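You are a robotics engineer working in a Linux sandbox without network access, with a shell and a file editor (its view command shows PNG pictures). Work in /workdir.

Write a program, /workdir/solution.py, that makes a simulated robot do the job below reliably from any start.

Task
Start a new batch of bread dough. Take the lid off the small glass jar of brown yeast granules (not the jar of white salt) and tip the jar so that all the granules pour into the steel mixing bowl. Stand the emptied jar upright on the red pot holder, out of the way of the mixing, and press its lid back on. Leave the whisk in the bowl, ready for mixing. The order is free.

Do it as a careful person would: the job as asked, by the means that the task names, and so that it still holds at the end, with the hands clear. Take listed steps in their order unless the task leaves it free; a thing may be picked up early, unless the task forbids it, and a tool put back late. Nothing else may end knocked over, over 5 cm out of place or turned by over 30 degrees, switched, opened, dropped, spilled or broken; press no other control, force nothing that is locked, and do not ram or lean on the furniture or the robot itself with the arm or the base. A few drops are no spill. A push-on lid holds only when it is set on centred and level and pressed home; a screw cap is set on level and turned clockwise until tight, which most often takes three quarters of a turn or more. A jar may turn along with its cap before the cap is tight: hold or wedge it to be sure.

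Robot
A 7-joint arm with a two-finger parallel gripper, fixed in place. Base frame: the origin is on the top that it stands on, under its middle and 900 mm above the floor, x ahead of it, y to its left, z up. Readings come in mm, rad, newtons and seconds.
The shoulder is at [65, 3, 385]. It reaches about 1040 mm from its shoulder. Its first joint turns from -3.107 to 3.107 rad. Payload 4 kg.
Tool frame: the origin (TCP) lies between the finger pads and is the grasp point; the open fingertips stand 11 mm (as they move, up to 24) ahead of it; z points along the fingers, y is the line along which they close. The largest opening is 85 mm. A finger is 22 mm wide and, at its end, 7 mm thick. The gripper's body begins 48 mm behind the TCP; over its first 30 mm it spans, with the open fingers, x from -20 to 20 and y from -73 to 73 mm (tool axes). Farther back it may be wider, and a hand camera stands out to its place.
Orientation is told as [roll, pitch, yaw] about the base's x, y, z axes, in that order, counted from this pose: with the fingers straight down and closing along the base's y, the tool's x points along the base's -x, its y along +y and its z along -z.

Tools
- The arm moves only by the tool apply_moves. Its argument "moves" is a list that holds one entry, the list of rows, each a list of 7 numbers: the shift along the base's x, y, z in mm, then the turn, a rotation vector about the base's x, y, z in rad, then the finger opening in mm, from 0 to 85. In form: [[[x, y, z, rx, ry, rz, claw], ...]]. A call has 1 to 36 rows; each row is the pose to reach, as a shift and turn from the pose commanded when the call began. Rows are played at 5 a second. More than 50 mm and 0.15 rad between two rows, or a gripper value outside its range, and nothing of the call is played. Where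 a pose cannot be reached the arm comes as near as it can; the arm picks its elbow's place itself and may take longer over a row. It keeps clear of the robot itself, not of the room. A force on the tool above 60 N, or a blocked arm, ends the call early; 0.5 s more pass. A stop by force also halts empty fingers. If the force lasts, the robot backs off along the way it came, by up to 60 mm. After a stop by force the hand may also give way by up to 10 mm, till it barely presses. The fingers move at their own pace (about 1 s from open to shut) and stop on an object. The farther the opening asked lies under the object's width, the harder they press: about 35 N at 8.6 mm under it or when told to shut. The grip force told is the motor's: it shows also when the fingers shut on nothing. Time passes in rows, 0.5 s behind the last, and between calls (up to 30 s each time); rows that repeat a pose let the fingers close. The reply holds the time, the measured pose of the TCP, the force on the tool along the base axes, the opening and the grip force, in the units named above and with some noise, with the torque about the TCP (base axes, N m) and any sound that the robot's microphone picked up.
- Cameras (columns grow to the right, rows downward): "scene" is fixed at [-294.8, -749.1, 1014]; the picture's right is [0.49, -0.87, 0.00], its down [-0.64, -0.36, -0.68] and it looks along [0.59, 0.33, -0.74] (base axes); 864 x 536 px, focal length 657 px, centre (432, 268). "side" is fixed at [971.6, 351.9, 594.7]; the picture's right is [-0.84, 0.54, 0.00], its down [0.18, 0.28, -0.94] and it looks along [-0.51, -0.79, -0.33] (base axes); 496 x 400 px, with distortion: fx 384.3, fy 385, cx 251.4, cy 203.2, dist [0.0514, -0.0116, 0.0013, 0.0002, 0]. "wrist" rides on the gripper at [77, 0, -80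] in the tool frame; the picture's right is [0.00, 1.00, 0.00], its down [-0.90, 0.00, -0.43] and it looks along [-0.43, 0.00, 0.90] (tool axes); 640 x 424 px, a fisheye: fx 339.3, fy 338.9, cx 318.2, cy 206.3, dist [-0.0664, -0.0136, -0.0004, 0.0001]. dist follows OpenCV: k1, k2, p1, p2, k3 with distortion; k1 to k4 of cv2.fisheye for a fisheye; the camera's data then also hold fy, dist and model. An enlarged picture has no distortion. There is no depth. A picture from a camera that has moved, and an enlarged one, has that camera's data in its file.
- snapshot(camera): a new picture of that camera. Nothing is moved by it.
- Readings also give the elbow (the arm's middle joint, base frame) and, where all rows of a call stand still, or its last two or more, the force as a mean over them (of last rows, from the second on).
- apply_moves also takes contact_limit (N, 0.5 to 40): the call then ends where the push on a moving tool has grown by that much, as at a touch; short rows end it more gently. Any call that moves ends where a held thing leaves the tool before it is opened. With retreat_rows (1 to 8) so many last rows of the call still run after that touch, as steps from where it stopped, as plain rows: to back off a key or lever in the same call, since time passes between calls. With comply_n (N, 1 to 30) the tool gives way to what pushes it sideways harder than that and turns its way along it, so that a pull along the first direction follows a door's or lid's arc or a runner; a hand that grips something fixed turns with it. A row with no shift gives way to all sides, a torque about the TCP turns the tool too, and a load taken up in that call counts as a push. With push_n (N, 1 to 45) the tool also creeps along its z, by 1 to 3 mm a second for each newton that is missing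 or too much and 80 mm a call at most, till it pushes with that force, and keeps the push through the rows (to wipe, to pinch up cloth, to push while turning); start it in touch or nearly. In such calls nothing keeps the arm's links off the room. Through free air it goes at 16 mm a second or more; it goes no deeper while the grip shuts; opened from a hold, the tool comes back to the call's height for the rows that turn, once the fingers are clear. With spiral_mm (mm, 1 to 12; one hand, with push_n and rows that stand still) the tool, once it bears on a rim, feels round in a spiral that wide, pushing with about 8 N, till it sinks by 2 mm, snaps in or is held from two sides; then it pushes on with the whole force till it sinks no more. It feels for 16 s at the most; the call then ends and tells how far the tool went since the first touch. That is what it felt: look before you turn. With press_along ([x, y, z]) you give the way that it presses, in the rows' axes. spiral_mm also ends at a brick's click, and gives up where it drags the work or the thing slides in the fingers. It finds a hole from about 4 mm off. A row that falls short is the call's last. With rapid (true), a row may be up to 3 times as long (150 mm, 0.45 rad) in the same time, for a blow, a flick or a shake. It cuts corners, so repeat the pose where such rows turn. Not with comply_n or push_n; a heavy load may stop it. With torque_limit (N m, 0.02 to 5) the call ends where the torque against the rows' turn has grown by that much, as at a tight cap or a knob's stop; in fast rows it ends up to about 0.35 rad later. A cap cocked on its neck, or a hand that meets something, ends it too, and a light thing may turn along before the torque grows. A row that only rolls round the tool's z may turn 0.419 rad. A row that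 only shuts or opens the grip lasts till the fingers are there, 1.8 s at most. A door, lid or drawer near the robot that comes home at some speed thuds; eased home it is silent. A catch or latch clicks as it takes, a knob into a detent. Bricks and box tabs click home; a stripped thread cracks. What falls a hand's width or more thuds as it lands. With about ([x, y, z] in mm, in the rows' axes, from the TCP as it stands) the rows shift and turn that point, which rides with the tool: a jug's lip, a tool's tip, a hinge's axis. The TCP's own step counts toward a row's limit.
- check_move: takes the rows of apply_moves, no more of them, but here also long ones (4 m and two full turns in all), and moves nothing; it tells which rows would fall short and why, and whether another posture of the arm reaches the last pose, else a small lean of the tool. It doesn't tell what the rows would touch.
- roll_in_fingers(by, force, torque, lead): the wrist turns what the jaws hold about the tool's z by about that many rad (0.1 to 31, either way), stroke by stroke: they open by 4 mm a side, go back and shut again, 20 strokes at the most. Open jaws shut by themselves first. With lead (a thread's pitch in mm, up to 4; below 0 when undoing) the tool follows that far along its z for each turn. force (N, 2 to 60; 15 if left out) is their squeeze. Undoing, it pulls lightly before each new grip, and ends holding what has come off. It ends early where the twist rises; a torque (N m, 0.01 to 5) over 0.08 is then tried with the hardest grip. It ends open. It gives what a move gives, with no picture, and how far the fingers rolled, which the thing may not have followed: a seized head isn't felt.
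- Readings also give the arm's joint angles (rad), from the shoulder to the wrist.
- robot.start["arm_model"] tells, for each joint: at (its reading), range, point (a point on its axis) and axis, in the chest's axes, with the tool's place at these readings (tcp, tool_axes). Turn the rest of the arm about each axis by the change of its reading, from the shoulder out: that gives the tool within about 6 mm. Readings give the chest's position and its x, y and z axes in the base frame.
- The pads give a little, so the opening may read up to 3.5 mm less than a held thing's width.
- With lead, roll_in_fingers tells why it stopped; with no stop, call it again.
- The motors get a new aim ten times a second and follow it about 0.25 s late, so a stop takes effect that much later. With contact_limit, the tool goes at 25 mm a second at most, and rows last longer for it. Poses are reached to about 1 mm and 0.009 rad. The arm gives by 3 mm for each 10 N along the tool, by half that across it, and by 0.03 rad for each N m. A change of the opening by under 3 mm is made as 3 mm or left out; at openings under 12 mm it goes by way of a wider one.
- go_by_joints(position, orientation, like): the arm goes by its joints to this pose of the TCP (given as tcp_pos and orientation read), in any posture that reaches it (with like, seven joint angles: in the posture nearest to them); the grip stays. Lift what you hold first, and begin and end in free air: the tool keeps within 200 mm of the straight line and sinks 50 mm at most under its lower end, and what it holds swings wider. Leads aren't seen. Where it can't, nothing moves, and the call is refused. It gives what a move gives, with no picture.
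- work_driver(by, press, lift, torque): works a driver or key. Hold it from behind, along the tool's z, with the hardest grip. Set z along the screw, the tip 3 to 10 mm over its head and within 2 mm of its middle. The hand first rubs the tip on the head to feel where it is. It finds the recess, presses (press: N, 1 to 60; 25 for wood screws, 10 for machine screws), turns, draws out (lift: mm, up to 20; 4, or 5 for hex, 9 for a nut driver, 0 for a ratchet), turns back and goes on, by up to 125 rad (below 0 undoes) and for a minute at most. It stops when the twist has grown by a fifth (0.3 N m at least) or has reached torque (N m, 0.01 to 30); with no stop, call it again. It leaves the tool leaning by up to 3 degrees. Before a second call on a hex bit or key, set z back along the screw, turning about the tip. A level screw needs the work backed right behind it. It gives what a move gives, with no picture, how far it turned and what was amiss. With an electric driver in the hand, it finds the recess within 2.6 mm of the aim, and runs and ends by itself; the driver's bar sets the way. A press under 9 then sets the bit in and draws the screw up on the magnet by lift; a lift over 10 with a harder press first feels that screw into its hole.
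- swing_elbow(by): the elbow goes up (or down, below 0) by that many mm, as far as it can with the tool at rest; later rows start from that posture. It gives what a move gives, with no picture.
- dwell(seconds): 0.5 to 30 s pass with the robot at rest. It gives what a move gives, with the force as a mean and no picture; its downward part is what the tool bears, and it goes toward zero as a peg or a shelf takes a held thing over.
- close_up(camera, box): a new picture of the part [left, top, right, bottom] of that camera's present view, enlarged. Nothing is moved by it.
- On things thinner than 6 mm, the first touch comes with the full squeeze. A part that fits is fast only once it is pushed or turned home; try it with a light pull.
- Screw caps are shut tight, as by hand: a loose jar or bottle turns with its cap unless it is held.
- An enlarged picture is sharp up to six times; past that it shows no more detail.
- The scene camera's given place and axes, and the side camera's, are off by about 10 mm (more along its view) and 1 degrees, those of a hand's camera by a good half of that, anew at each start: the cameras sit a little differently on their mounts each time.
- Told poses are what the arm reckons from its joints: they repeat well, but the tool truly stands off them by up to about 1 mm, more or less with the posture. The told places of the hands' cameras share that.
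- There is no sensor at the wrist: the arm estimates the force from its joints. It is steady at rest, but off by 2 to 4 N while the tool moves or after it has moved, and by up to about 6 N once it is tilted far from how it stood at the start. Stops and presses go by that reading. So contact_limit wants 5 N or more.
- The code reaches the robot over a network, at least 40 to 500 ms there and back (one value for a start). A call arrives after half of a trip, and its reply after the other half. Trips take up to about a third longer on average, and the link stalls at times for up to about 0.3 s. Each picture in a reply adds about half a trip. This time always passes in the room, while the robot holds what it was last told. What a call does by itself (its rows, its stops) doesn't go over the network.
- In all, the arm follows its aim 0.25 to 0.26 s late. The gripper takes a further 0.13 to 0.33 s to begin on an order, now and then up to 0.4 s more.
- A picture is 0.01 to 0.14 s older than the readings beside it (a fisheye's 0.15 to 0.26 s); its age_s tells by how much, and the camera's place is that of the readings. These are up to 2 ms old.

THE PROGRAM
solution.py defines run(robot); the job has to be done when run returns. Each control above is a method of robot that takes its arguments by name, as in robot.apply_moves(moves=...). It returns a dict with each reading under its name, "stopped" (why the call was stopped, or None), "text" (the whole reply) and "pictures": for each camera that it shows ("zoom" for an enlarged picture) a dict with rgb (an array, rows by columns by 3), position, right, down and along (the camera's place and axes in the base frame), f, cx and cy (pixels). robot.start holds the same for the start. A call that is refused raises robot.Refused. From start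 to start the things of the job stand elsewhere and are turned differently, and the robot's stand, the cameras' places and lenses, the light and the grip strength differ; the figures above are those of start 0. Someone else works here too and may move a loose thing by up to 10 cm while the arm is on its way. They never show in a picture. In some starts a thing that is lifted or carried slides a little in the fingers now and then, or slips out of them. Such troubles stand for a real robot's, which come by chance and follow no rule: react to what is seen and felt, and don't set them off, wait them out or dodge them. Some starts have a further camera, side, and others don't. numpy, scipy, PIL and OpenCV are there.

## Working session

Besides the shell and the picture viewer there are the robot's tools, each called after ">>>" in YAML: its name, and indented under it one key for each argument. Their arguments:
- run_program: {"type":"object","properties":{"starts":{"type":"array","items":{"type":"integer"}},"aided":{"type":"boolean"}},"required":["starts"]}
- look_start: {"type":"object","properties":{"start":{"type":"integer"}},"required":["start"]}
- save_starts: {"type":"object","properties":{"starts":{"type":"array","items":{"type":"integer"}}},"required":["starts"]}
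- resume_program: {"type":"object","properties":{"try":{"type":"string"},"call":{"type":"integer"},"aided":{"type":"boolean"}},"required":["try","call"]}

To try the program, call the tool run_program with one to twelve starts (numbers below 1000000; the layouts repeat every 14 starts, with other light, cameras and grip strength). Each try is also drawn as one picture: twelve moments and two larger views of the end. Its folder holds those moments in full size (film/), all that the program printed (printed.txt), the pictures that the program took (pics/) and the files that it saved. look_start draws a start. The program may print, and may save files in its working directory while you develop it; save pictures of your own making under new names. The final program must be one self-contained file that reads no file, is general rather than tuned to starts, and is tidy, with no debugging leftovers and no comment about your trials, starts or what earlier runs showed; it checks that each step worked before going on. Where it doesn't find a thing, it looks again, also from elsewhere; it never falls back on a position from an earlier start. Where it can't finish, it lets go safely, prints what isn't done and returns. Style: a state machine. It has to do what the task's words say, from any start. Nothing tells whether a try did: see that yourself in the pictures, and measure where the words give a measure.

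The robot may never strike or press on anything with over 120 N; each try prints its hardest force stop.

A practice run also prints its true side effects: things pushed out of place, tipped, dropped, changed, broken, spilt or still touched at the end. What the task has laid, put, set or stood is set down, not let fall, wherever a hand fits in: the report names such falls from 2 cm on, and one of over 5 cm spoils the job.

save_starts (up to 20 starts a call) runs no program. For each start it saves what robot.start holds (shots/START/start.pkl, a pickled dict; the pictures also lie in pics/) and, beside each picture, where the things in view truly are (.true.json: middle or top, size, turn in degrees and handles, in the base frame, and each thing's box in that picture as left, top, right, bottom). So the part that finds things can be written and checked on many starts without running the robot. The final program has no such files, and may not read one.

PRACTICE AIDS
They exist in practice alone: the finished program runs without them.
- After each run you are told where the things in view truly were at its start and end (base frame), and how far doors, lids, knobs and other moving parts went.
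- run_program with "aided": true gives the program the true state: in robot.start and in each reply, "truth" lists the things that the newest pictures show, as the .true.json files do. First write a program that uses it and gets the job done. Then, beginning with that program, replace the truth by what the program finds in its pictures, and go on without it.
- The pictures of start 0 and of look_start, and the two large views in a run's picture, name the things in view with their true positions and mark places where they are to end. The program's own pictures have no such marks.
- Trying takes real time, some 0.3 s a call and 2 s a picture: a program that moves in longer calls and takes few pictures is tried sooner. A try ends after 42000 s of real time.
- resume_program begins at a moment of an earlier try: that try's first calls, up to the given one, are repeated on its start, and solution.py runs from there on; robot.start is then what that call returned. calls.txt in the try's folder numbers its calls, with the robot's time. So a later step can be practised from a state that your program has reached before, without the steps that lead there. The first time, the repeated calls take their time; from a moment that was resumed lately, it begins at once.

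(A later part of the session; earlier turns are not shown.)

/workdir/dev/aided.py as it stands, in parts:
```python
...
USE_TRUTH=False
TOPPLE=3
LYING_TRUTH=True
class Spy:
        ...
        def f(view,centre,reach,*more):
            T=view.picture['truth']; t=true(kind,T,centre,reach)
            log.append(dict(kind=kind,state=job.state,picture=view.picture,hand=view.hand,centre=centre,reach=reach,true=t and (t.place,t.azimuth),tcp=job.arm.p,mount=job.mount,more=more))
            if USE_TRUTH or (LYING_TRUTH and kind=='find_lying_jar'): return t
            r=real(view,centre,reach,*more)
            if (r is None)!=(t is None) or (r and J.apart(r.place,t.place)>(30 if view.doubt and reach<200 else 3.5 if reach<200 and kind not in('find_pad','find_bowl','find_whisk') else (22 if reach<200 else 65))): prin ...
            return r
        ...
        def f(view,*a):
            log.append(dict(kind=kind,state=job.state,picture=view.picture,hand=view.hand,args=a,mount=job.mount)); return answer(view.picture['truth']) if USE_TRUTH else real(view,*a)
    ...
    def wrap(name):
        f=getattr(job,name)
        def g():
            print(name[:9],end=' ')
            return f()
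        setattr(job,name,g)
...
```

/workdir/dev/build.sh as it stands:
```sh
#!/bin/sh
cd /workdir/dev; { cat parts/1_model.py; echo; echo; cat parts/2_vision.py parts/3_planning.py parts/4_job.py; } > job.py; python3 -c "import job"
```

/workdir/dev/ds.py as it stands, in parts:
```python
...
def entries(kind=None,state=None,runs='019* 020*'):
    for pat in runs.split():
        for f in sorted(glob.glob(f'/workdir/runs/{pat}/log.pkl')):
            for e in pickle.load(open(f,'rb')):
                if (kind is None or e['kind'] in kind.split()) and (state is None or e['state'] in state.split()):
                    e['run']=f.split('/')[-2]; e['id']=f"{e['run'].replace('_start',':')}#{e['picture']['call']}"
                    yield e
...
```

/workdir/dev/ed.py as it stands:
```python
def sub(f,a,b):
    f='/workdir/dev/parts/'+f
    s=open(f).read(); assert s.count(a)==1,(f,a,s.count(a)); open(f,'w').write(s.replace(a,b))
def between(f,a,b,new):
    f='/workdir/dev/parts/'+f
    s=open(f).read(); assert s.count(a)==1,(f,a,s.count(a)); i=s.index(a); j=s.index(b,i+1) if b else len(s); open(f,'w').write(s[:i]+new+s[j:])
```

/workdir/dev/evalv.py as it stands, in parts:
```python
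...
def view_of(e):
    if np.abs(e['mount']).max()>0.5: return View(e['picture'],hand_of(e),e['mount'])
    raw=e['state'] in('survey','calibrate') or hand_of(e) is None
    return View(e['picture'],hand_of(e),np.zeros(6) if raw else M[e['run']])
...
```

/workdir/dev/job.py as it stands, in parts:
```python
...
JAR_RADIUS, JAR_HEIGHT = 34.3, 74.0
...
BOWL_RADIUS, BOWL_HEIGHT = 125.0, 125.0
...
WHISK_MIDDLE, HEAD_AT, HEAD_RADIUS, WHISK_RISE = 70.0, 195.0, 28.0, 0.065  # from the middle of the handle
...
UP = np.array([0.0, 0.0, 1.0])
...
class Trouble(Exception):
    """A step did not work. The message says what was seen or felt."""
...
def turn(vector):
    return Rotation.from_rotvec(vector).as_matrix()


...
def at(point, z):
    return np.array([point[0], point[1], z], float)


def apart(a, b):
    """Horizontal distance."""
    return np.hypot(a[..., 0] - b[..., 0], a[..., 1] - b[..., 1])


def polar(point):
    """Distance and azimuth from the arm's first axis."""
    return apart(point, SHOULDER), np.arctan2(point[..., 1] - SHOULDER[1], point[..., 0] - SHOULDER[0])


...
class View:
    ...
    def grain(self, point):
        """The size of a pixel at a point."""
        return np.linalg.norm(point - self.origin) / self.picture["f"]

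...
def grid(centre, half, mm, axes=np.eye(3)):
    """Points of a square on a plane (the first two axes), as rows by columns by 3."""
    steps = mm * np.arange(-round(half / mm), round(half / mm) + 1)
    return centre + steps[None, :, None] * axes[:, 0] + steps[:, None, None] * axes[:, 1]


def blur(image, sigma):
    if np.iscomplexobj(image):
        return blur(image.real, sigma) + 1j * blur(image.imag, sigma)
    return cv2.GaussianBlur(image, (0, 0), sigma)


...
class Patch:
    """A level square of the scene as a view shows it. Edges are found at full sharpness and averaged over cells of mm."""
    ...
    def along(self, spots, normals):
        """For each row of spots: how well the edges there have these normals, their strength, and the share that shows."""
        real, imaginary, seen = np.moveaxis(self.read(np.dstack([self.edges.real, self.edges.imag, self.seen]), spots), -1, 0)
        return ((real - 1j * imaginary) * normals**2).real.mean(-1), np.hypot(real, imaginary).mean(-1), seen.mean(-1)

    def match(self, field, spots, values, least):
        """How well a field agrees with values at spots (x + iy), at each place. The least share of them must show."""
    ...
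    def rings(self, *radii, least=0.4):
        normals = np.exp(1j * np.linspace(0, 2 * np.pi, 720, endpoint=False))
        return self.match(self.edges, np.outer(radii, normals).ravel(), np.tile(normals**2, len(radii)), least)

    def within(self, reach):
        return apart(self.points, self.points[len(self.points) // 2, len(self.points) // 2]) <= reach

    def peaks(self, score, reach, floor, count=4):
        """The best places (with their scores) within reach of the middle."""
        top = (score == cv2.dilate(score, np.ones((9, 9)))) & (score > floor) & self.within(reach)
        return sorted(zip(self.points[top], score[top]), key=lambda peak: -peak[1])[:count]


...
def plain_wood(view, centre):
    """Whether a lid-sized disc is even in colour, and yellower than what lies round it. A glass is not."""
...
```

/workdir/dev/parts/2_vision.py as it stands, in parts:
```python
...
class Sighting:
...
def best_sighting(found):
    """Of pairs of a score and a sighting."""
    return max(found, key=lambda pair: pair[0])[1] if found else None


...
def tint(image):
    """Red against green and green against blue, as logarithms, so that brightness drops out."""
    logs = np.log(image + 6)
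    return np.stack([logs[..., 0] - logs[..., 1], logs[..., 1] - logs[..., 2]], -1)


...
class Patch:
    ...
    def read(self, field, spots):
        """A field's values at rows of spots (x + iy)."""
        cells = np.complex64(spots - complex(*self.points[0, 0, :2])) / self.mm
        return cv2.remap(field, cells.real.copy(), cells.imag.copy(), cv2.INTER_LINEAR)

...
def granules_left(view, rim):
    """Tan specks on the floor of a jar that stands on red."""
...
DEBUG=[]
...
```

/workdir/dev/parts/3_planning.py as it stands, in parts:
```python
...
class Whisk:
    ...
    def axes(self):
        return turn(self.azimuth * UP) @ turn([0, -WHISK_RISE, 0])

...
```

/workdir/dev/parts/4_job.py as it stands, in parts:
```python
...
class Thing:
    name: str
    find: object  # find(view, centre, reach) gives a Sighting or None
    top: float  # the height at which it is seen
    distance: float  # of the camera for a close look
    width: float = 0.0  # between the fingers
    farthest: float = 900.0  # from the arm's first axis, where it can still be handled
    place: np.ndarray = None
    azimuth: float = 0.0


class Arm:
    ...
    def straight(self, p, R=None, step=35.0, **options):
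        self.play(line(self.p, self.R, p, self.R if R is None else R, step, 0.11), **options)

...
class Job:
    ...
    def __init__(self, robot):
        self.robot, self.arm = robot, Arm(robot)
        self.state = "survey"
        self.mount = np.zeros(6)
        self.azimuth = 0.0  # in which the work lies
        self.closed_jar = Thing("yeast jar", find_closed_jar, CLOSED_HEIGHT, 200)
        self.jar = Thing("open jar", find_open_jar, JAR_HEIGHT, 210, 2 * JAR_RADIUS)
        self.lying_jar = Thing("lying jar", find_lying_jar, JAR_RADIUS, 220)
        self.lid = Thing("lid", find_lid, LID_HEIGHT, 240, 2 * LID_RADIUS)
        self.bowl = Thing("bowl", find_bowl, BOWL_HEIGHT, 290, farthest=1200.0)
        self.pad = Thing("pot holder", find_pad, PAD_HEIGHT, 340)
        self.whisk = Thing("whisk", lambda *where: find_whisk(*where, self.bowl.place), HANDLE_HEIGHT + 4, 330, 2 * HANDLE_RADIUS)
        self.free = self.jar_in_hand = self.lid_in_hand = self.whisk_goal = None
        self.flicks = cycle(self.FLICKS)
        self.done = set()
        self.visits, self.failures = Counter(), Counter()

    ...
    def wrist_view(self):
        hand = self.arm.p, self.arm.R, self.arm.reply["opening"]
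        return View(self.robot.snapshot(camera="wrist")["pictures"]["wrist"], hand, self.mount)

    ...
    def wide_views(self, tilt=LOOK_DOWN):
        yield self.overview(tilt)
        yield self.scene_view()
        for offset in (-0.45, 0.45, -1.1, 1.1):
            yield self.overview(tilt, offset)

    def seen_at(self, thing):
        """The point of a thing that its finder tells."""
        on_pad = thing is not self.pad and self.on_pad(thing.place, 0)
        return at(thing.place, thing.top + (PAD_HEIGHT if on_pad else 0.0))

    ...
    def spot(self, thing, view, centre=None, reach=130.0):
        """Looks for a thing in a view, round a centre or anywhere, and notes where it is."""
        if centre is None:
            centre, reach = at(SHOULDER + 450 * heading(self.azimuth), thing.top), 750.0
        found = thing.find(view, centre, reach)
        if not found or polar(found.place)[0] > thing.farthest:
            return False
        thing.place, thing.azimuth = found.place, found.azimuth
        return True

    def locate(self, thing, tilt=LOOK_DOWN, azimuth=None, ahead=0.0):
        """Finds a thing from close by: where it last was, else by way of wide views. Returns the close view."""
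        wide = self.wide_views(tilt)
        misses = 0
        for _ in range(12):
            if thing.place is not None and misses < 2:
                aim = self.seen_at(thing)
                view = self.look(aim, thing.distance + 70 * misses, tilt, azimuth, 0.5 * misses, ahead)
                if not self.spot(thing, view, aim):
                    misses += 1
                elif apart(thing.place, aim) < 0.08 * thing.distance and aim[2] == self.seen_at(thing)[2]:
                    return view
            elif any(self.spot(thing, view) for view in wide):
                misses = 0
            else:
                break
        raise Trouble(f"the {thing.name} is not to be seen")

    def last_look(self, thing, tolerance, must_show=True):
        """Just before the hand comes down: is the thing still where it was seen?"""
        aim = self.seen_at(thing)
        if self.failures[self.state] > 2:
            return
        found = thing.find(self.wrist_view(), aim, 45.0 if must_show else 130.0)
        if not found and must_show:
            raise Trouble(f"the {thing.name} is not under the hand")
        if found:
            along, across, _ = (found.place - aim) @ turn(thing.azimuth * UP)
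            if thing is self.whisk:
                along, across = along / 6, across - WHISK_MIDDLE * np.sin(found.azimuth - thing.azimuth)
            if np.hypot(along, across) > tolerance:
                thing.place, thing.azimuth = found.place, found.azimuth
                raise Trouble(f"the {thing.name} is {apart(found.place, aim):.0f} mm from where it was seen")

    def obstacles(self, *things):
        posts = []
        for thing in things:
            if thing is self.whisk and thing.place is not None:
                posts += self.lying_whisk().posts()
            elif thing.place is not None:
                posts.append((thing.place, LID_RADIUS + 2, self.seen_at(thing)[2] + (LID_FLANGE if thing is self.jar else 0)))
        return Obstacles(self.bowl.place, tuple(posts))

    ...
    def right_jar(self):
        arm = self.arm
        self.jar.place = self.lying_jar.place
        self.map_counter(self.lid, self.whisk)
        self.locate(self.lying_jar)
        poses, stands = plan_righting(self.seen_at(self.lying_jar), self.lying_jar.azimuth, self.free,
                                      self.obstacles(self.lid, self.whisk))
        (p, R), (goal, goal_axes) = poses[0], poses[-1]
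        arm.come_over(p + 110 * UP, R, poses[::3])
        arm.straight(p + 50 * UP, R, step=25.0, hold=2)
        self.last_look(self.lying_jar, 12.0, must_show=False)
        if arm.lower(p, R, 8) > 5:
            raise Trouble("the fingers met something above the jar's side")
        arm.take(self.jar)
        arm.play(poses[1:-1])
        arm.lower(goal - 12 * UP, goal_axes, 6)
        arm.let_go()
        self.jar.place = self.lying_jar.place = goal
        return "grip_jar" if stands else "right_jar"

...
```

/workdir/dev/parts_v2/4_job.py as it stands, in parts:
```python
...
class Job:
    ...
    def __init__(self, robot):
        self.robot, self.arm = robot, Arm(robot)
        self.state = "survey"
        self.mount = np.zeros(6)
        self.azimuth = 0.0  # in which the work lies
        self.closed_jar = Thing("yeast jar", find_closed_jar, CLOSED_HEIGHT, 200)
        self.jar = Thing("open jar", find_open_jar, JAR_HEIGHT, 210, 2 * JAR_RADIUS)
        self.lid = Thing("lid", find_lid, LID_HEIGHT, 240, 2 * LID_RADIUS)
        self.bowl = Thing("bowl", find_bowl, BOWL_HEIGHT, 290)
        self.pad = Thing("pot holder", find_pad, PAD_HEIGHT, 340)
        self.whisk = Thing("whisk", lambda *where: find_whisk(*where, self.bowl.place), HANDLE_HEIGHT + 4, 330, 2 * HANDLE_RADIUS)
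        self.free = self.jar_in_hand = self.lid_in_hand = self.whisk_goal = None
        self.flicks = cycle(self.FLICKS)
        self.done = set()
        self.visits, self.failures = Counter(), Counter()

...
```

View /tmp/v/a.png

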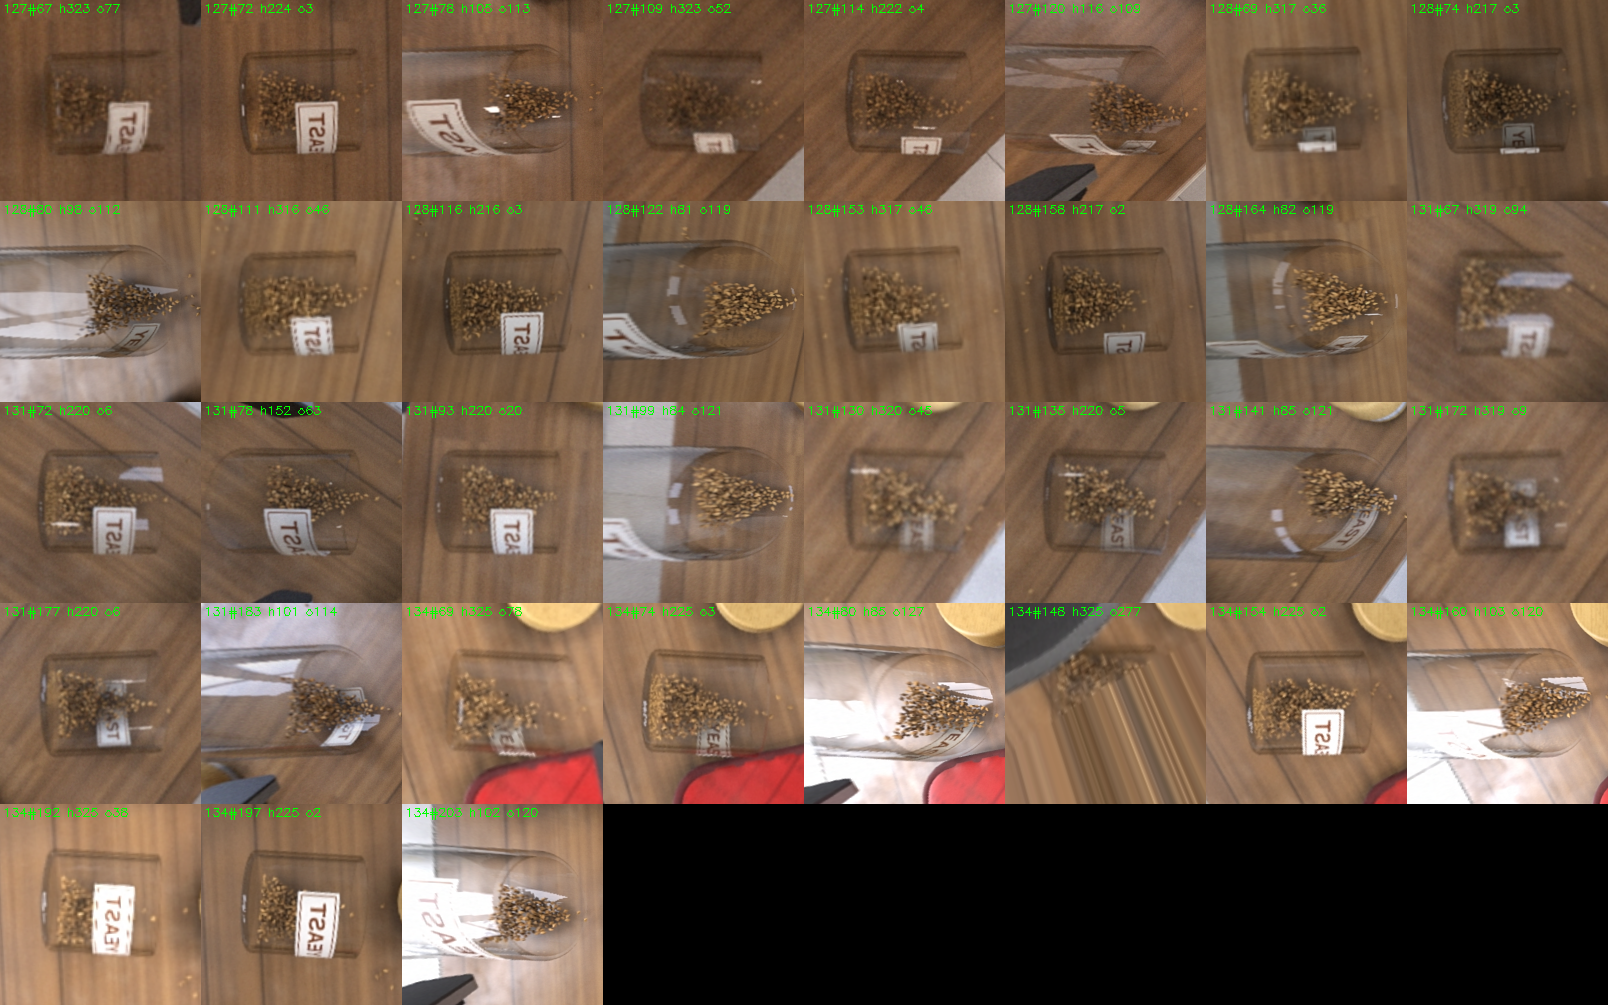

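```bash
cd /workdir/dev; cat > /tmp/t.py <<'EOF'
from evalv import *
def parts():
    t=np.linspace(-1,1,40)
    side=lambda y,x0=-32,x1=34:((x0+x1)/2+(x1-x0)/2*t+1j*y,np.full(40,-1+0j))
    def end(sg,r=0):
        a=0.9*t; x=sg*(36+r+6*np.cos(a)); y=34*np.sin(a); n=sg*34*np.cos(a)+6j*np.sin(a); return x+1j*y,(n/abs(n))**2
    cat=lambda *L:(np.concatenate([l[0] for l in L]),np.concatenate([l[1] for l in L]))
    return dict(L=cat(side(32),side(35)),R=cat(side(-32),side(-35)),out=cat(side(44),side(-44),side(33.5,-62,-48),side(-33.5,-62,-48),side(33.5,48,62),side(-33.5,48,62)),foot=cat(end(-1,0),end(-1,-2.5)),mouth=cat(end(1,0),end(1,-2.5)))
P=parts()
def maps(view,centre,reach,mm=1.5):
    patch=Patch(view,centre,reach+65,mm)
    busy=blur(np.abs(patch.edges),2)-np.abs(blur(patch.edges,2))
    x,y,_=grid(np.zeros(3),16,1.5).reshape(-1,3).T
    A=np.radians(np.arange(0,360,6)); out=[]
    for a in A:
        s=np.exp(1j*a)
        out.append([patch.match(patch.edges,sp*s,v*s*s,0.5) for sp,v in P.values()]+[patch.match(busy+0j,(x*0.8+1j*y+o)*s,np.ones(len(x)),0.5) for o in(-18,22)])
    return patch,A,np.array(out,np.float32)
D=[]
real={'030_start119':(63,180),'027_start99':(64,55),'020_start100':(52,-42)}
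E=[(e,e['true']) for e in entries('find_lying_jar',None,'031*') if e['true'] is not None and view_of(e).origin[2]>220 and apart(view_of(e).origin,e['true'][0])<200]
neg=[e for e in entries('find_open_jar','grip_jar check_jar','030*') if e['reach']==130 and e['picture']['truth']['dried yeast jar']['tilt']<10][::2]
for e,t in E+[(e,None) for e in neg]:
    v=view_of(e); patch,A,M_=maps(v,at(e['centre'],34.3),130)
    w=patch.within(130)
    ok=np.zeros(M_.shape[:1]+M_.shape[2:],bool) if t is None else (np.abs(wrap(A-t[1]))<0.2)[:,None,None]&(apart(patch.points,t[0])<7)
    flip=np.zeros_like(ok) if t is None else (np.abs(wrap(A-t[1]-np.pi))<0.3)[:,None,None]&(apart(patch.points,t[0])<16)
    near=np.zeros_like(ok) if t is None else (np.abs(wrap(A-t[1]))<0.3)[:,None,None]&(apart(patch.points,t[0])<16)
    F=np.moveaxis(M_,1,-1); base=F[...,0]+F[...,1]+F[...,3]*0.5+F[...,5]
    far=w&~near&~flip; thr=np.partition(base[far],-20000)[-20000]
    D.append((e['id'],F[ok],F[flip],F[far&(base>thr)]))
    if t is not None: print(e['id'],F[ok][base[ok].argmax()]*100)
pickle.dump(D,open('/tmp/ly.pkl','wb'))
EOF
export PYTHONPATH=.:$PYTHONPATH; time python3 /tmp/t.py
```

```text
031:127#67 [ 34.   38.4 -13.5  37.5   2.7  44.3  26.9]
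031:127#72 [ 34.2  35.8 -11.7  52.8  -2.4  42.8  28. ]
031:127#109 [40.6 51.3 -0.1 35.8 -9.9 38.2 33. ]
031:127#114 [37.4 60.  -2.9 47.1 -3.7 43.7 28.1]
031:128#69 [ 52.3  64.2 -21.9  57.2  22.2  48.   37.9]
031:128#74 [ 66.6  64.5 -26.4  56.6  29.   43.8  37.3]
031:128#111 [ 39.2  55.7 -22.8  50.4  10.   45.8  39.7]
031:128#116 [ 39.7  62.8 -17.5  54.7  27.9  48.8  31.8]
031:128#153 [ 34.3  56.  -25.3  67.5  16.9  50.2  31.7]
031:128#158 [ 40.   63.9 -25.   73.2  13.6  46.3  29.2]
031:131#67 [ 37.5  33.6  -0.5  22.7 -10.7  43.9  19.3]
031:131#72 [ 36.3  38.3   2.7  45.9 -18.7  44.1  34.8]
031:131#93 [ 33.1  52.8 -19.3  47.7  15.3  35.5  36.2]
031:131#130 [25.  48.1 -3.8 53.1 11.1 45.  41. ]
031:131#135 [ 43.3  49.2 -11.8  51.6  18.1  42.5  37.8]
031:131#172 [57.1 51.6 -1.8 47.8  4.1 43.5 38.5]
031:131#177 [58.4 59.8 -4.2 55.7  2.3 43.7 39.9]
031:134#69 [44.  60.8 -2.1 40.6  6.9 46.3 26.1]
031:134#74 [ 41.3  67.4 -10.   59.9  -5.8  48.6  33.3]
031:134#154 [37.5 70.6 -7.5 53.8 -0.7 47.2 29.9]
031:134#192 [ 45.8  58.1 -15.5  60.7  21.6  40.   22.9]
031:134#197 [ 37.5  63.8 -12.9  49.1  33.5  41.2  20.8]
real	2m23.150s
user	2m19.224s
sys	0m3.936s
```

```bash
cd /workdir/dev; cat > /tmp/t.py <<'EOF'
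import pickle,numpy as np
np.set_printoptions(precision=2,suppress=True,linewidth=170)
D=pickle.load(open('/tmp/ly.pkl','rb'))
def ev(w,show=False):
    w=np.array(w); T=[];Fl=[];Fa=[]
    for i,ok,fl,far in D:
        if len(ok): T.append((ok@w).max()); Fl.append(T[-1]-(fl@w).max())
        Fa.append((far@w).max())
    print(w,'true',np.sort(T)[:3],'flip margin',np.sort(Fl)[:3],'false',np.sort(Fa)[-4:],D[int(np.argmax(Fa))][0])
for w in ([1,1,-1,1,0,0,0],[1,1,-1,.7,0,0,0],[1,1,-1,1,0,2,0],[1,1,-1,.7,0,2,0],[1,1,-1.5,.7,0,2,0],[1,1,-1.5,.7,0,3,0],[1,1,-1,.7,-.3,2,0],[1,1,-1,.7,-.3,3,-1],[1,1,-1,.7,0,3,-1],[1,1,-.5,.5,0,2,0],[1,1,-2,1,0,2,0]): ev(w)
EOF
python3 /tmp/t.py
```

```text
[ 1  1 -1  1  0  0  0] true [0.94 1.18 1.23] flip margin [0.09 0.09 0.12] false [1.63 1.71 1.76 1.77] 031:128#111
[ 1.   1.  -1.   0.7  0.   0.   0. ] true [0.88 1.04 1.12] flip margin [0.06 0.08 0.11] false [1.4  1.46 1.51 1.52] 031:128#111
[ 1  1 -1  1  0  2  0] true [1.82 2.04 2.06] flip margin [0.19 0.36 0.38] false [2.02 2.04 2.06 2.19] 031:128#116
[ 1.   1.  -1.   0.7  0.   2.   0. ] true [1.75 1.92 1.93] flip margin [0.14 0.26 0.28] false [1.95 2.   2.   2.06] 031:128#74
[ 1.   1.  -1.5  0.7  0.   2.   0. ] true [1.76 1.91 1.94] flip margin [0.14 0.27 0.28] false [2.03 2.04 2.05 2.14] 031:128#74
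[ 1.   1.  -1.5  0.7  0.   3.   0. ] true [2.2  2.32 2.35] flip margin [0.13 0.31 0.31] false [2.48 2.51 2.52 2.57] 031:128#74
[ 1.   1.  -1.   0.7 -0.3  2.   0. ] true [1.79 1.96 1.98] flip margin [0.1  0.33 0.34] false [1.93 1.98 2.03 2.06] 031:128#116
[ 1.   1.  -1.   0.7 -0.3  3.  -1. ] true [2.02 2.03 2.04] flip margin [0.11 0.13 0.25] false [2.21 2.21 2.22 2.23] 031:131#177
[ 1.   1.  -1.   0.7  0.   3.  -1. ] true [1.99 2.   2.02] flip margin [0.   0.15 0.25] false [2.17 2.22 2.23 2.26] 031:131#177
[ 1.   1.  -0.5  0.5  0.   2.   0. ] true [1.71 1.84 1.86] flip margin [0.1  0.2  0.21] false [1.9  1.94 1.97 1.98] 031:131#177
[ 1  1 -2  1  0  2  0] true [1.83 2.04 2.04] flip margin [0.19 0.38 0.38] false [2.16 2.21 2.24 2.25] 031:128#74
```

```bash
cd /workdir/dev; cat > /tmp/t.py <<'EOF'
import pickle,numpy as np
np.set_printoptions(precision=2,suppress=True,linewidth=170)
D=pickle.load(open('/tmp/ly.pkl','rb'))
def ev(w):
    w=np.array(w,float); T=[];Fl=[];Fa=[];N=[]
    for i,ok,fl,far in D:
        if len(ok): T.append((ok@w).max()); Fl.append(T[-1]-(fl@w).max()); Fa.append((T[-1]-(far@w).max(),i))
        else: N.append((far@w).max())
    print(w,'true',np.sort(T)[:3],'flip',np.sort(Fl)[:3],'far',np.sort([f[0] for f in Fa])[:3],min(Fa)[1],'neg',np.sort(N)[-3:])
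for w in ([1,1,-1,1,0,0,0],[1,1,-1,1,0,2,0],[1,1,-1,.7,0,2,0],[1,1,-1,.7,0,3,0],[1,1,-1,1,-.5,3,0],[1,1,-1,1,-.5,2,1],[1,1,-.5,.7,-.5,2,1],[1,1,-.5,1,-.5,3,1],[1,1,0,1,-.5,3,1],[1,1,0,.7,-.3,2,0.5]): ev(w)
EOF
python3 /tmp/t.py
```

```text
[ 1.  1. -1.  1.  0.  0.  0.] true [0.94 1.18 1.23] flip [0.09 0.09 0.12] far [-0.65 -0.28 -0.25] 031:131#67 neg [1.43 1.44 1.49]
[ 1.  1. -1.  1.  0.  2.  0.] true [1.82 2.04 2.06] flip [0.19 0.36 0.38] far [0.16 0.22 0.27] 031:131#67 neg [1.88 1.9  2.02]
[ 1.   1.  -1.   0.7  0.   2.   0. ] true [1.75 1.92 1.93] flip [0.14 0.26 0.28] far [0.2  0.24 0.26] 031:127#72 neg [1.72 1.73 1.86]
[ 1.   1.  -1.   0.7  0.   3.   0. ] true [2.19 2.32 2.36] flip [0.13 0.29 0.31] far [0.21 0.23 0.23] 031:131#130 neg [2.19 2.2  2.35]
[ 1.   1.  -1.   1.  -0.5  3.   0. ] true [2.31 2.47 2.52] flip [0.16 0.4  0.46] far [-0.    0.24  0.24] 031:131#93 neg [2.23 2.23 2.38]
[ 1.   1.  -1.   1.  -0.5  2.   1. ] true [2.07 2.38 2.42] flip [0.08 0.26 0.28] far [0.13 0.21 0.33] 031:131#93 neg [2.08 2.11 2.25]
[ 1.   1.  -0.5  0.7 -0.5  2.   1. ] true [2.   2.2  2.27] flip [0.03 0.23 0.25] far [0.03 0.12 0.16] 031:131#93 neg [2.03 2.05 2.12]
[ 1.   1.  -0.5  1.  -0.5  3.   1. ] true [2.51 2.75 2.78] flip [0.11 0.34 0.41] far [-0.08  0.19  0.25] 031:131#93 neg [2.6  2.6  2.72]
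[ 1.   1.   0.   1.  -0.5  3.   1. ] true [2.5  2.68 2.68] flip [0.11 0.3  0.36] far [-0.24  0.02  0.09] 031:131#93 neg [2.66 2.68 2.73]
[ 1.   1.   0.   0.7 -0.3  2.   0.5] true [1.88 2.   2.04] flip [0.07 0.24 0.28] far [-0.09 -0.05  0.12] 031:131#93 neg [1.93 1.94 1.97]
```

```bash
cd /workdir/dev; cat > /tmp/t.py <<'EOF'
from evalv import *
def sc(view,centre,reach):
    mm = np.clip(view.grain(centre), 0.75, 2.0)
    rim, foot = (Patch(view, centre - drop * UP, reach + 45, mm) for drop in (0, JAR_HEIGHT - 5))
    a,b=rim.rings(JAR_RADIUS - 3, JAR_RADIUS, JAR_RADIUS + 0.4), foot.rings(JAR_RADIUS - 3, JAR_RADIUS)
    s=0.6*a+0.4*b; out=[]
    for p,x in rim.peaks(s,reach,0.18,6):
        if plain_wood(view,p): continue
        n=np.exp(1j*np.linspace(0,2*np.pi,192,endpoint=False)).reshape(16,12)
        sec=np.max([rim.along(complex(*p[:2])+r*n,n)[0] for r in np.arange(30,36.1,1)],0)
        secf=np.max([foot.along(complex(*p[:2])+r*n,n)[0] for r in np.arange(30,36.1,1)],0)
        h4=np.abs((sec*np.exp(4j*np.angle(n.mean(1)))).mean())
        j=np.unravel_index(np.argmin(apart(rim.points,p)),s.shape)
        out.append((p,[x,a[j],b[j],np.percentile(sec,25),np.median(sec),sec.mean()-2*h4,np.median(secf)]))
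    return out
S=collections.defaultdict(list)
for e in entries('find_open_jar find_lying_jar','grip_jar seek_jar right_jar check_jar set_lid','029* 030* 031* 027_start99'):
    t=e['picture']['truth']['dried yeast jar']; v=view_of(e); h=v.origin[2]-74
    if not 20<e['reach']<200 or h>400 or polar(np.array(t['centre']))[0]>800: continue
    if e['kind']=='find_lying_jar' and (e['state']=='seek_jar' or h<150): continue
    c=at(e['centre'],e['centre'][2] if e['kind']=='find_open_jar' else 74)
    o=sc(v,c,min(e['reach'],130))
    if t['tilt']>45: S['lying',h<170]+=[f for p,f in o]
    else: S['up',h<170]+=[f for p,f in o if apart(p,np.array(t['centre']))<8][:1]
for k,a in S.items(): print(k,len(a)); print(100*np.percentile(a,[0,5,50] if k[0]=='up' else [50,95,100],axis=0))
EOF
export PYTHONPATH=.:$PYTHONPATH; time python3 /tmp/t.py
```

```text
Traceback (most recent call last):
  File "/tmp/t.py", line 22, in <module>
    o=sc(v,c,min(e['reach'],130))
  File "/tmp/t.py", line 10, in sc
    sec=np.max([rim.along(complex(*p[:2])+r*n,n)[0] for r in np.arange(30,36.1,1)],0)
                ~~~~~~~~~^^^^^^^^^^^^^^^^^^^^^^^
  File "/workdir/dev/job.py", line 334, in along
    real, imaginary, seen = np.moveaxis(self.read(np.dstack([self.edges.real, self.edges.imag, self.seen]), spots), -1, 0)
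                                        ~~~~~~~~~^^^^^^^^^^^^^^^^^^^^^^^^^^^^^^^^^^^^^^^^^^^^^^^^^^^^^^^^^^^^^^^^^
  File "/workdir/dev/job.py", line 330, in read
    return cv2.remap(field, cells.real.copy(), cells.imag.copy(), cv2.INTER_LINEAR)
           ~~~~~~~~~^^^^^^^^^^^^^^^^^^^^^^^^^^^^^^^^^^^^^^^^^^^^^^^^^^^^^^^^^^^^^^^
cv2.error: OpenCV(4.12.0) /io/opencv/modules/imgproc/src/imgwarp.cpp:1821: error: (-215:Assertion failed) ((map1.type() == CV_32FC2 || map1.type() == CV_16SC2) && map2.empty()) || (map1.type() == CV_32FC1 && map2.type() == CV_32FC1) in function 'remap'


real	0m1.068s
user	0m0.851s
sys	0m0.172s
```

```bash
cd /workdir/dev; sed -i 's|cells = np.complex64(spots - complex(\*self.points\[0, 0, :2\])) / self.mm|cells = np.complex64((spots - complex(*self.points[0, 0, :2])) / self.mm)|' parts/2_vision.py; sh build.sh; export PYTHONPATH=.:$PYTHONPATH; time python3 /tmp/t.py
```

```text
('up', np.False_) 78
[[36.6 40.9  6.6 53.3 64.1 57.5 26.2]
 [38.7 47.4 10.2 56.8 69.7 61.1 32.4]
 [46.  58.6 29.5 77.  84.8 78.7 51.7]]
('up', np.True_) 35
[[27.4 29.5 17.5 16.2 46.2 37.3 32.1]
 [28.8 32.4 19.3 24.4 55.  42.8 36.8]
 [32.8 36.5 28.5 38.3 64.2 51.2 44.4]]
('lying', np.False_) 109
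[[20.8 25.1 18.  16.7 34.8 24.4 31. ]
 [28.  32.1 34.3 37.5 55.  38.  51.6]
 [30.8 40.5 38.9 50.7 62.9 40.7 56.5]]
('lying', np.True_) 0Traceback (most recent call last):
  File "/tmp/t.py", line 25, in <module>
    for k,a in S.items(): print(k,len(a)); print(100*np.percentile(a,[0,5,50] if k[0]=='up' else [50,95,100],axis=0))
                                                     ~~~~~~~~~~~~~^^^^^^^^^^^^^^^^^^^^^^^^^^^^^^^^^^^^^^^^^^^^^^^^^^
    return _quantile_unchecked(
        a, q, axis, out, overwrite_input, method, keepdims, weights)
    return _ureduce(a,
                    func=_quantile_ureduce_func,
    ...<5 lines>...
                    overwrite_input=overwrite_input,
                    method=method)
    r = func(a, **kwargs)
    result = _quantile(arr,
                       quantiles=q,
    ...<2 lines>...
                       out=out,
                       weights=wgt)
    slices_having_nans = np.isnan(arr[-1, ...])
                                  ~~~^^^^^^^^^
IndexError: index -1 is out of bounds for axis 0 with size 0

real	0m33.423s
user	0m29.343s
sys	0m2.658s
```

```bash
cd /workdir/dev; cat > /tmp/e5.py <<'EOF'
from ed import *
between('2_vision.py','def find_open_jar(','def granules_left(','''def roundness(patch, centre):
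    """How well edges run all round a jar's rim. Four separate sides, as of a lying jar, count against it."""
    normals = np.exp(1j * np.linspace(0, 2 * np.pi, 192, endpoint=False)).reshape(16, 12)
    arcs = np.max([patch.along(complex(*centre[:2]) + radius * normals, normals)[0] for radius in range(30, 37)], 0)
    DEBUG.append((arcs.mean() - abs(np.fft.fft(arcs)[4]) / 8,centre))
    return arcs.mean() - abs(np.fft.fft(arcs)[4]) / 8


def find_open_jar(view, centre, reach):
    """The faint rings of a glass's rim and foot, one above the other. In a slanting view they are fainter still."""
    mm = np.clip(view.grain(centre), 0.75, 2.0)
    rim, foot = (Patch(view, centre - drop * UP, reach + 45, mm) for drop in (0, JAR_HEIGHT - 5))
    score = 0.6 * rim.rings(JAR_RADIUS - 3, JAR_RADIUS, JAR_RADIUS + 0.4) + 0.4 * foot.rings(JAR_RADIUS - 3, JAR_RADIUS)
    least_score, least_roundness = (0.3, 0.48) if view.axes[2, 2] < -0.9 else (0.22, 0.28)
    return next((Sighting(place) for place, _ in rim.peaks(score, reach, least_score)
                 if roundness(rim, place) > least_roundness and not plain_wood(view, place)), None)


def find_lying_jar(view, centre, reach):
    """Two straight sides with no like edges beside or beyond them, a bulging foot, and specks near that."""
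    patch = Patch(view, centre, reach + 65, 1.5)
    specks = blur(np.abs(patch.edges), 2) - np.abs(blur(patch.edges, 2))
    t = np.linspace(0, 1, 40)
    lines = [(-32, 34, 32, 3), (-32, 34, 35, 3), (-32, 34, 44, -1), (-62, -48, 33.5, -1), (48, 62, 33.5, -1)]
    parts = [(x0 + (x1 - x0) * t + 1j * y, np.full(40, -weight)) for x0, x1, y, weight in lines]
    parts += [(x - 6 * np.cos(0.9 * t) + 34j * np.sin(0.9 * t), np.exp(-0.4j * t)) for x in (-36, -33.5)]
    spots, values = (np.append(half, np.conj(half)) for half in np.hstack(parts))
    heap = grid(np.array([-18.0, 0, 0]), 14, 1.5).reshape(-1, 3) @ [1, 1j, 0]
    found = []
    for azimuth in np.radians(np.arange(0, 360, 6)):
        spin = np.exp(1j * azimuth)
        score = (3.7 * patch.match(patch.edges, spots * spin, values * spin**2, 0.5)
                 + 2 * patch.match(specks, heap * spin, np.ones(len(heap)), 0.5))
        found += [(height, Sighting(place, azimuth)) for place, height in patch.peaks(score, reach, 1.0, 1)]
    DEBUG.append((max([f[0] for f in found]+[0]),))
    return best_sighting([f for f in found if f[0]>1.55])


''')
EOF
export PYTHONPATH=.:$PYTHONPATH; python3 /tmp/e5.py; sh build.sh; cat > /tmp/t.py <<'EOF'
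from evalv import *
for e in entries('find_lying_jar',None,'031*'):
    v=view_of(e); t=e['true']
    if v.origin[2]<220: continue
    job.DEBUG.clear(); t0=time.time(); r=find_lying_jar(v,e['centre'],e['reach']); print(e['id'],round(job.DEBUG[0][0],2),r and t and ((r.place-t[0])@turn(t[1]*UP),round(np.degrees(wrap(r.azimuth-t[1])))),round(time.time()-t0,1))
for run,calls in (('030_start119',(63,67)),('027_start99',(62,64)),('020_start100',(50,52))):
    for e in entries('find_open_jar',None,run):
        if e['picture']['call'] in calls:
            v=view_of(e); job.DEBUG.clear(); r=find_lying_jar(v,at(e['centre'],34.3),130); print(e['id'],round(job.DEBUG[0][0],2),r and (r.place-e['picture']['truth']['dried yeast jar']['centre'],np.degrees(r.azimuth)),find_open_jar(v,e['centre'],130))
N=[]
for e in list(entries('find_lid find_bowl find_whisk find_pad','fetch_lid pick_whisk','030*'))[::3]:
    v=view_of(e)
    if e['reach']==130 and v.origin[2]<480:
        job.DEBUG.clear(); r=find_lying_jar(v,at(e['centre'],34.3),180); N.append((round(job.DEBUG[0][0],2),e['id'],e['kind']))
print(sorted(N)[::-1])
EOF
python3 /tmp/t.py
```

```text
031:127#67 2.09 (array([3.5, 2.9, 0. ]), -1) 2.3
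031:127#72 2.06 (array([3.1, 2.9, 0. ]), -1) 2.0
031:127#109 1.98 (array([-3.2,  2.7,  0. ]), 3) 2.4
031:127#114 2.22 (array([1.1, 3.2, 0. ]), 3) 1.9
031:128#69 2.82 (array([0.2, 0.9, 0. ]), -1) 2.2
031:128#74 2.84 (array([-4.3,  2. ,  0. ]), -1) 1.9
031:128#111 2.53 (array([-3. ,  2.7,  0. ]), 0) 2.3
031:128#116 2.56 (array([1.2, 1.8, 0. ]), 0) 2.0
031:128#153 2.7 (array([-1.6, -0.1,  0. ]), -1) 2.4
031:128#158 2.74 (array([0.2, 1.5, 0. ]), -1) 2.0
031:131#67 1.87 (array([3.1, 4.9, 0. ]), -1) 2.3
031:131#72 1.92 (array([-1.7,  2.5,  0. ]), 5) 1.9
031:131#93 2.08 (array([-5.5,  1.4,  0. ]), -1) 1.9
031:131#130 2.13 (array([ 1. , -1.5,  0. ]), 5) 2.4
031:131#135 2.3 (array([-1.2, -0.9,  0. ]), 5) 2.1
031:131#172 2.38 (array([-0.4, -0.5,  0. ]), -6) 2.5
031:131#177 2.49 (array([0., 0., 0.]), 0) 2.1
031:134#69 2.44 (array([1.5, 0.9, 0. ]), 7) 2.5
031:134#74 2.57 (array([-1. ,  1.9,  0. ]), 7) 2.0
031:134#148 1.5 None 2.5
031:134#154 2.5 (array([0.7, 1.3, 0. ]), 0) 2.1
031:134#192 2.51 (array([0.3, 1.1, 0. ]), 3) 2.4
031:134#197 2.34 (array([-1.4,  1.6,  0. ]), 3) 2.0
030:119#63 2.03 (array([ 0.5, -0.8, -0.7]), np.float64(192.00000000000003)) None
030:119#67 1.87 (array([ 0.5,  0.7, -0.7]), np.float64(192.00000000000003)) None
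027:99#62 2.49 (array([ 0.6,  2.3, -0.7]), np.float64(66.0)) None
027:99#64 2.73 (array([ 0. ,  6. , -0.7]), np.float64(66.0)) None
020:100#50 2.33 (array([ 5.5, -2. , -0.7]), np.float64(324.0)) None
020:100#52 2.15 (array([ 0. ,  1.5, -0.7]), np.float64(324.0)) None
[(np.float32(1.98), '030:119#181', 'find_whisk'), (np.float32(1.88), '030:126#158', 'find_bowl'), (np.float32(1.81), '030:121#160', 'find_whisk'), (np.float32(1.75), '030:124#127', 'find_whisk'), (np.float32(1.74), '030:120#127', 'find_bowl'), (np.float32(1.74), '030:119#150', 'find_whisk'), (np.float32(1.74), '030:118#154', 'find_whisk'), (np.float32(1.7), '030:122#122', 'find_bowl'), (np.float32(1.68), '030:118#123', 'find_whisk'), (np.float32(1.67), '030:123#93', 'find_lid'), (np.float32(1.67), '030:121#187', 'find_whisk'), (np.float32(1.63), '030:125#129', 'find_bowl'), (np.float32(1.61), '030:117#139', 'find_lid'), (np.float32(1.57), '030:119#111', 'find_bowl'), (np.float32(1.51), '030:117#120', 'find_lid'), (np.float32(1.5), '030:126#94', 'find_lid')]
```

```bash
cd /workdir/dev; cat > /tmp/e6.py <<'EOF'
from ed import *
sub('2_vision.py','''    specks = blur(np.abs(patch.edges), 2) - np.abs(blur(patch.edges, 2))
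''','''    brown = np.clip(tint(blur(patch.image, 2))[..., 1] / 0.12 - 1, -1, 1)
    specks = brown * (blur(np.abs(patch.edges), 2) - np.abs(blur(patch.edges, 2)))
''')
sub('2_vision.py','a bulging foot, and specks near that','a bulging foot, and brown specks near that')
EOF
export PYTHONPATH=.:$PYTHONPATH; python3 /tmp/e6.py; sh build.sh; python3 /tmp/t.py | cut -c1-700 | sed 's/np.float32//g; s/np.float64//g; s/array//g' | awk 'NR<=23{printf "%s %s; ", $1,$2; next}{print}'
```

```text
031:127#67 2.09; 031:127#72 2.06; 031:127#109 1.98; 031:127#114 2.22; 031:128#69 2.82; 031:128#74 2.84; 031:128#111 2.52; 031:128#116 2.55; 031:128#153 2.7; 031:128#158 2.74; 031:131#67 1.64; 031:131#72 1.88; 031:131#93 2.05; 031:131#130 2.13; 031:131#135 2.28; 031:131#172 2.37; 031:131#177 2.48; 031:134#69 2.43; 031:134#74 2.57; 031:134#148 1.39; 031:134#154 2.47; 031:134#192 2.43; 031:134#197 2.33; 030:119#63 1.98 (([ 0.5, -0.8, -0.7]), (192.00000000000003)) None
030:119#67 1.83 (([ 0.5,  0.7, -0.7]), (192.00000000000003)) None
027:99#62 2.48 (([ 0.6,  0.8, -0.7]), (66.0)) None
027:99#64 2.72 (([ 0. ,  4.5, -0.7]), (66.0)) None
020:100#50 2.22 (([ 5.5, -2. , -0.7]), (324.0)) None
020:100#52 2.08 (([ 0. ,  1.5, -0.7]), (324.0)) None
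[((1.94), '030:119#181', 'find_whisk'), ((1.72), '030:118#154', 'find_whisk'), ((1.62), '030:118#123', 'find_whisk'), ((1.56), '030:123#93', 'find_lid'), ((1.56), '030:119#111', 'find_bowl'), ((1.55), '030:119#150', 'find_whisk'), ((1.48), '030:126#94', 'find_lid'), ((1.43), '030:122#122', 'find_bowl'), ((1.41), '030:124#127', 'find_whisk'), ((1.4), '030:126#158', 'find_bowl'), ((1.33), '030:117#139', 'find_lid'), ((1.32), '030:117#120', 'find_lid'), ((1.3), '030:121#187', 'find_whisk'), ((1.29), '030:121#160', 'find_whisk'), ((1.27), '030:125#
```

```bash
cd /workdir/dev; cat > /tmp/e7.py <<'EOF'
from ed import *
sub('2_vision.py','patch.peaks(score, reach, 1.0, 1)]\n    DEBUG.append((max([f[0] for f in found]+[0]),))\n    return best_sighting([f for f in found if f[0]>1.55])','patch.peaks(score, reach, 1.7, 1)]\n    return best_sighting(found)')
sub('4_job.py','''    farthest: float = 900.0  # from the arm's first axis, where it can still be handled
''','''    faint: bool = False  # it cannot be made out from afar
''')
sub('4_job.py','BOWL_HEIGHT, 290, farthest=1200.0)','BOWL_HEIGHT, 290)')
sub('4_job.py','210, 2 * JAR_RADIUS)','210, 2 * JAR_RADIUS, faint=True)')
sub('4_job.py','JAR_RADIUS, 220)','JAR_RADIUS, 220, faint=True)')
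sub('4_job.py','''        if not found or polar(found.place)[0] > thing.farthest:
            return False
        thing.place, thing.azimuth = found.place, found.azimuth
        return True
''','''        if not found or (thing is not self.bowl and self.out_of_reach(found.place)):
            return False
        thing.place, thing.azimuth = found.place, found.azimuth
        return True

    def out_of_reach(self, place):
        in_bowl = self.bowl.place is not None and apart(place, self.bowl.place) < 0.9 * BOWL_RADIUS
        return in_bowl or polar(place)[0] > 900
''')
sub('4_job.py','wide = self.wide_views(tilt)','wide = () if thing.faint else self.wide_views(tilt)')
between('4_job.py','    def last_look(','    def obstacles(','''    def last_look(self, thing, tolerance, must_show=True):
        """Just before the hand comes down: is the thing still where it was seen? Each retry is less strict."""
        aim, retries = self.seen_at(thing), self.failures[self.state]
        found = thing.find(self.wrist_view(), aim, 45.0 if must_show else 130.0)
        if not found and must_show and retries < 3:
            raise Trouble(f"the {thing.name} is not under the hand")
        if found:
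            along, across, _ = (found.place - aim) @ turn(thing.azimuth * UP)
            if thing is self.whisk:
                along, across = along / 6, across - WHISK_MIDDLE * np.sin(found.azimuth - thing.azimuth)
            if np.hypot(along, across) > tolerance * (1 + retries / 3):
                thing.place, thing.azimuth = found.place, found.azimuth
                raise Trouble(f"the {thing.name} is {apart(found.place, aim):.0f} mm from where it was seen")

''')
sub('4_job.py','''        arm.straight(p + 50 * UP, R, step=25.0, hold=2)
        self.last_look(self.lying_jar, 12.0, must_show=False)
''','''        arm.straight(p + 60 * UP, R, step=25.0)
''')
EOF
export PYTHONPATH=.:$PYTHONPATH; python3 /tmp/e7.py; sh build.sh; cat > /tmp/t.py <<'EOF'
from evalv import *
import ds
S=collections.defaultdict(list)
for e in entries('find_open_jar',None,'027* 028* 029* 030* 031*'):
    t=e['picture']['truth']['dried yeast jar']; v=view_of(e)
    if e['reach']>200 or polar(np.array(t['centre']))[0]>780 or apart(np.array(t['centre']),e['centre'])>e['reach']: continue
    job.DEBUG.clear(); r=find_open_jar(v,e['centre'],e['reach'])
    key=(e['state'],e['reach'],t['tilt']>45,bool(v.axes[2,2]<-0.9))
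    S[key].append((r is not None,apart(r.place,np.array(t['centre'])) if r else 0,job.DEBUG[0][0]*100 if job.DEBUG else 0))
for k,a in sorted(S.items()): a=np.array(a); print(k,len(a),'found',a[:,0].sum(),'err',a[:,1].max().round(1),'round',a[:,2].min().round(),a[:,2].max().round())
EOF
python3 /tmp/t.py; sed -i 's/^LYING_TRUTH=True/LYING_TRUTH=False/; s/^TOPPLE=3/TOPPLE=2/' aided.py; cp aided.py ../solution.py
```

```text
('check_jar', 130.0, False, True) 27 found 27.0 err 3.0 round 63.0 91.0
('grip_jar', 45.0, False, False) 34 found 34.0 err 6.0 round 37.0 67.0
('grip_jar', 45.0, True, False) 3 found 0 err 0 round 0 0
('grip_jar', 130.0, False, False) 17 found 17.0 err 4.4 round 45.0 67.0
('grip_jar', 130.0, False, True) 56 found 56.0 err 4.4 round 65.0 86.0
('grip_jar', 130.0, True, False) 2 found 0 err 0 round 0 0
('grip_jar', 130.0, True, True) 14 found 0.0 err 0.0 round 0.0 67.0
('seek_jar', 180.0, True, True) 15 found 0.0 err 0.0 round 0.0 76.0
('set_lid', 8.0, False, True) 25 found 25.0 err 3.1 round 64.0 88.0
('set_lid', 130.0, False, True) 25 found 25.0 err 3.6 round 58.0 84.0
```

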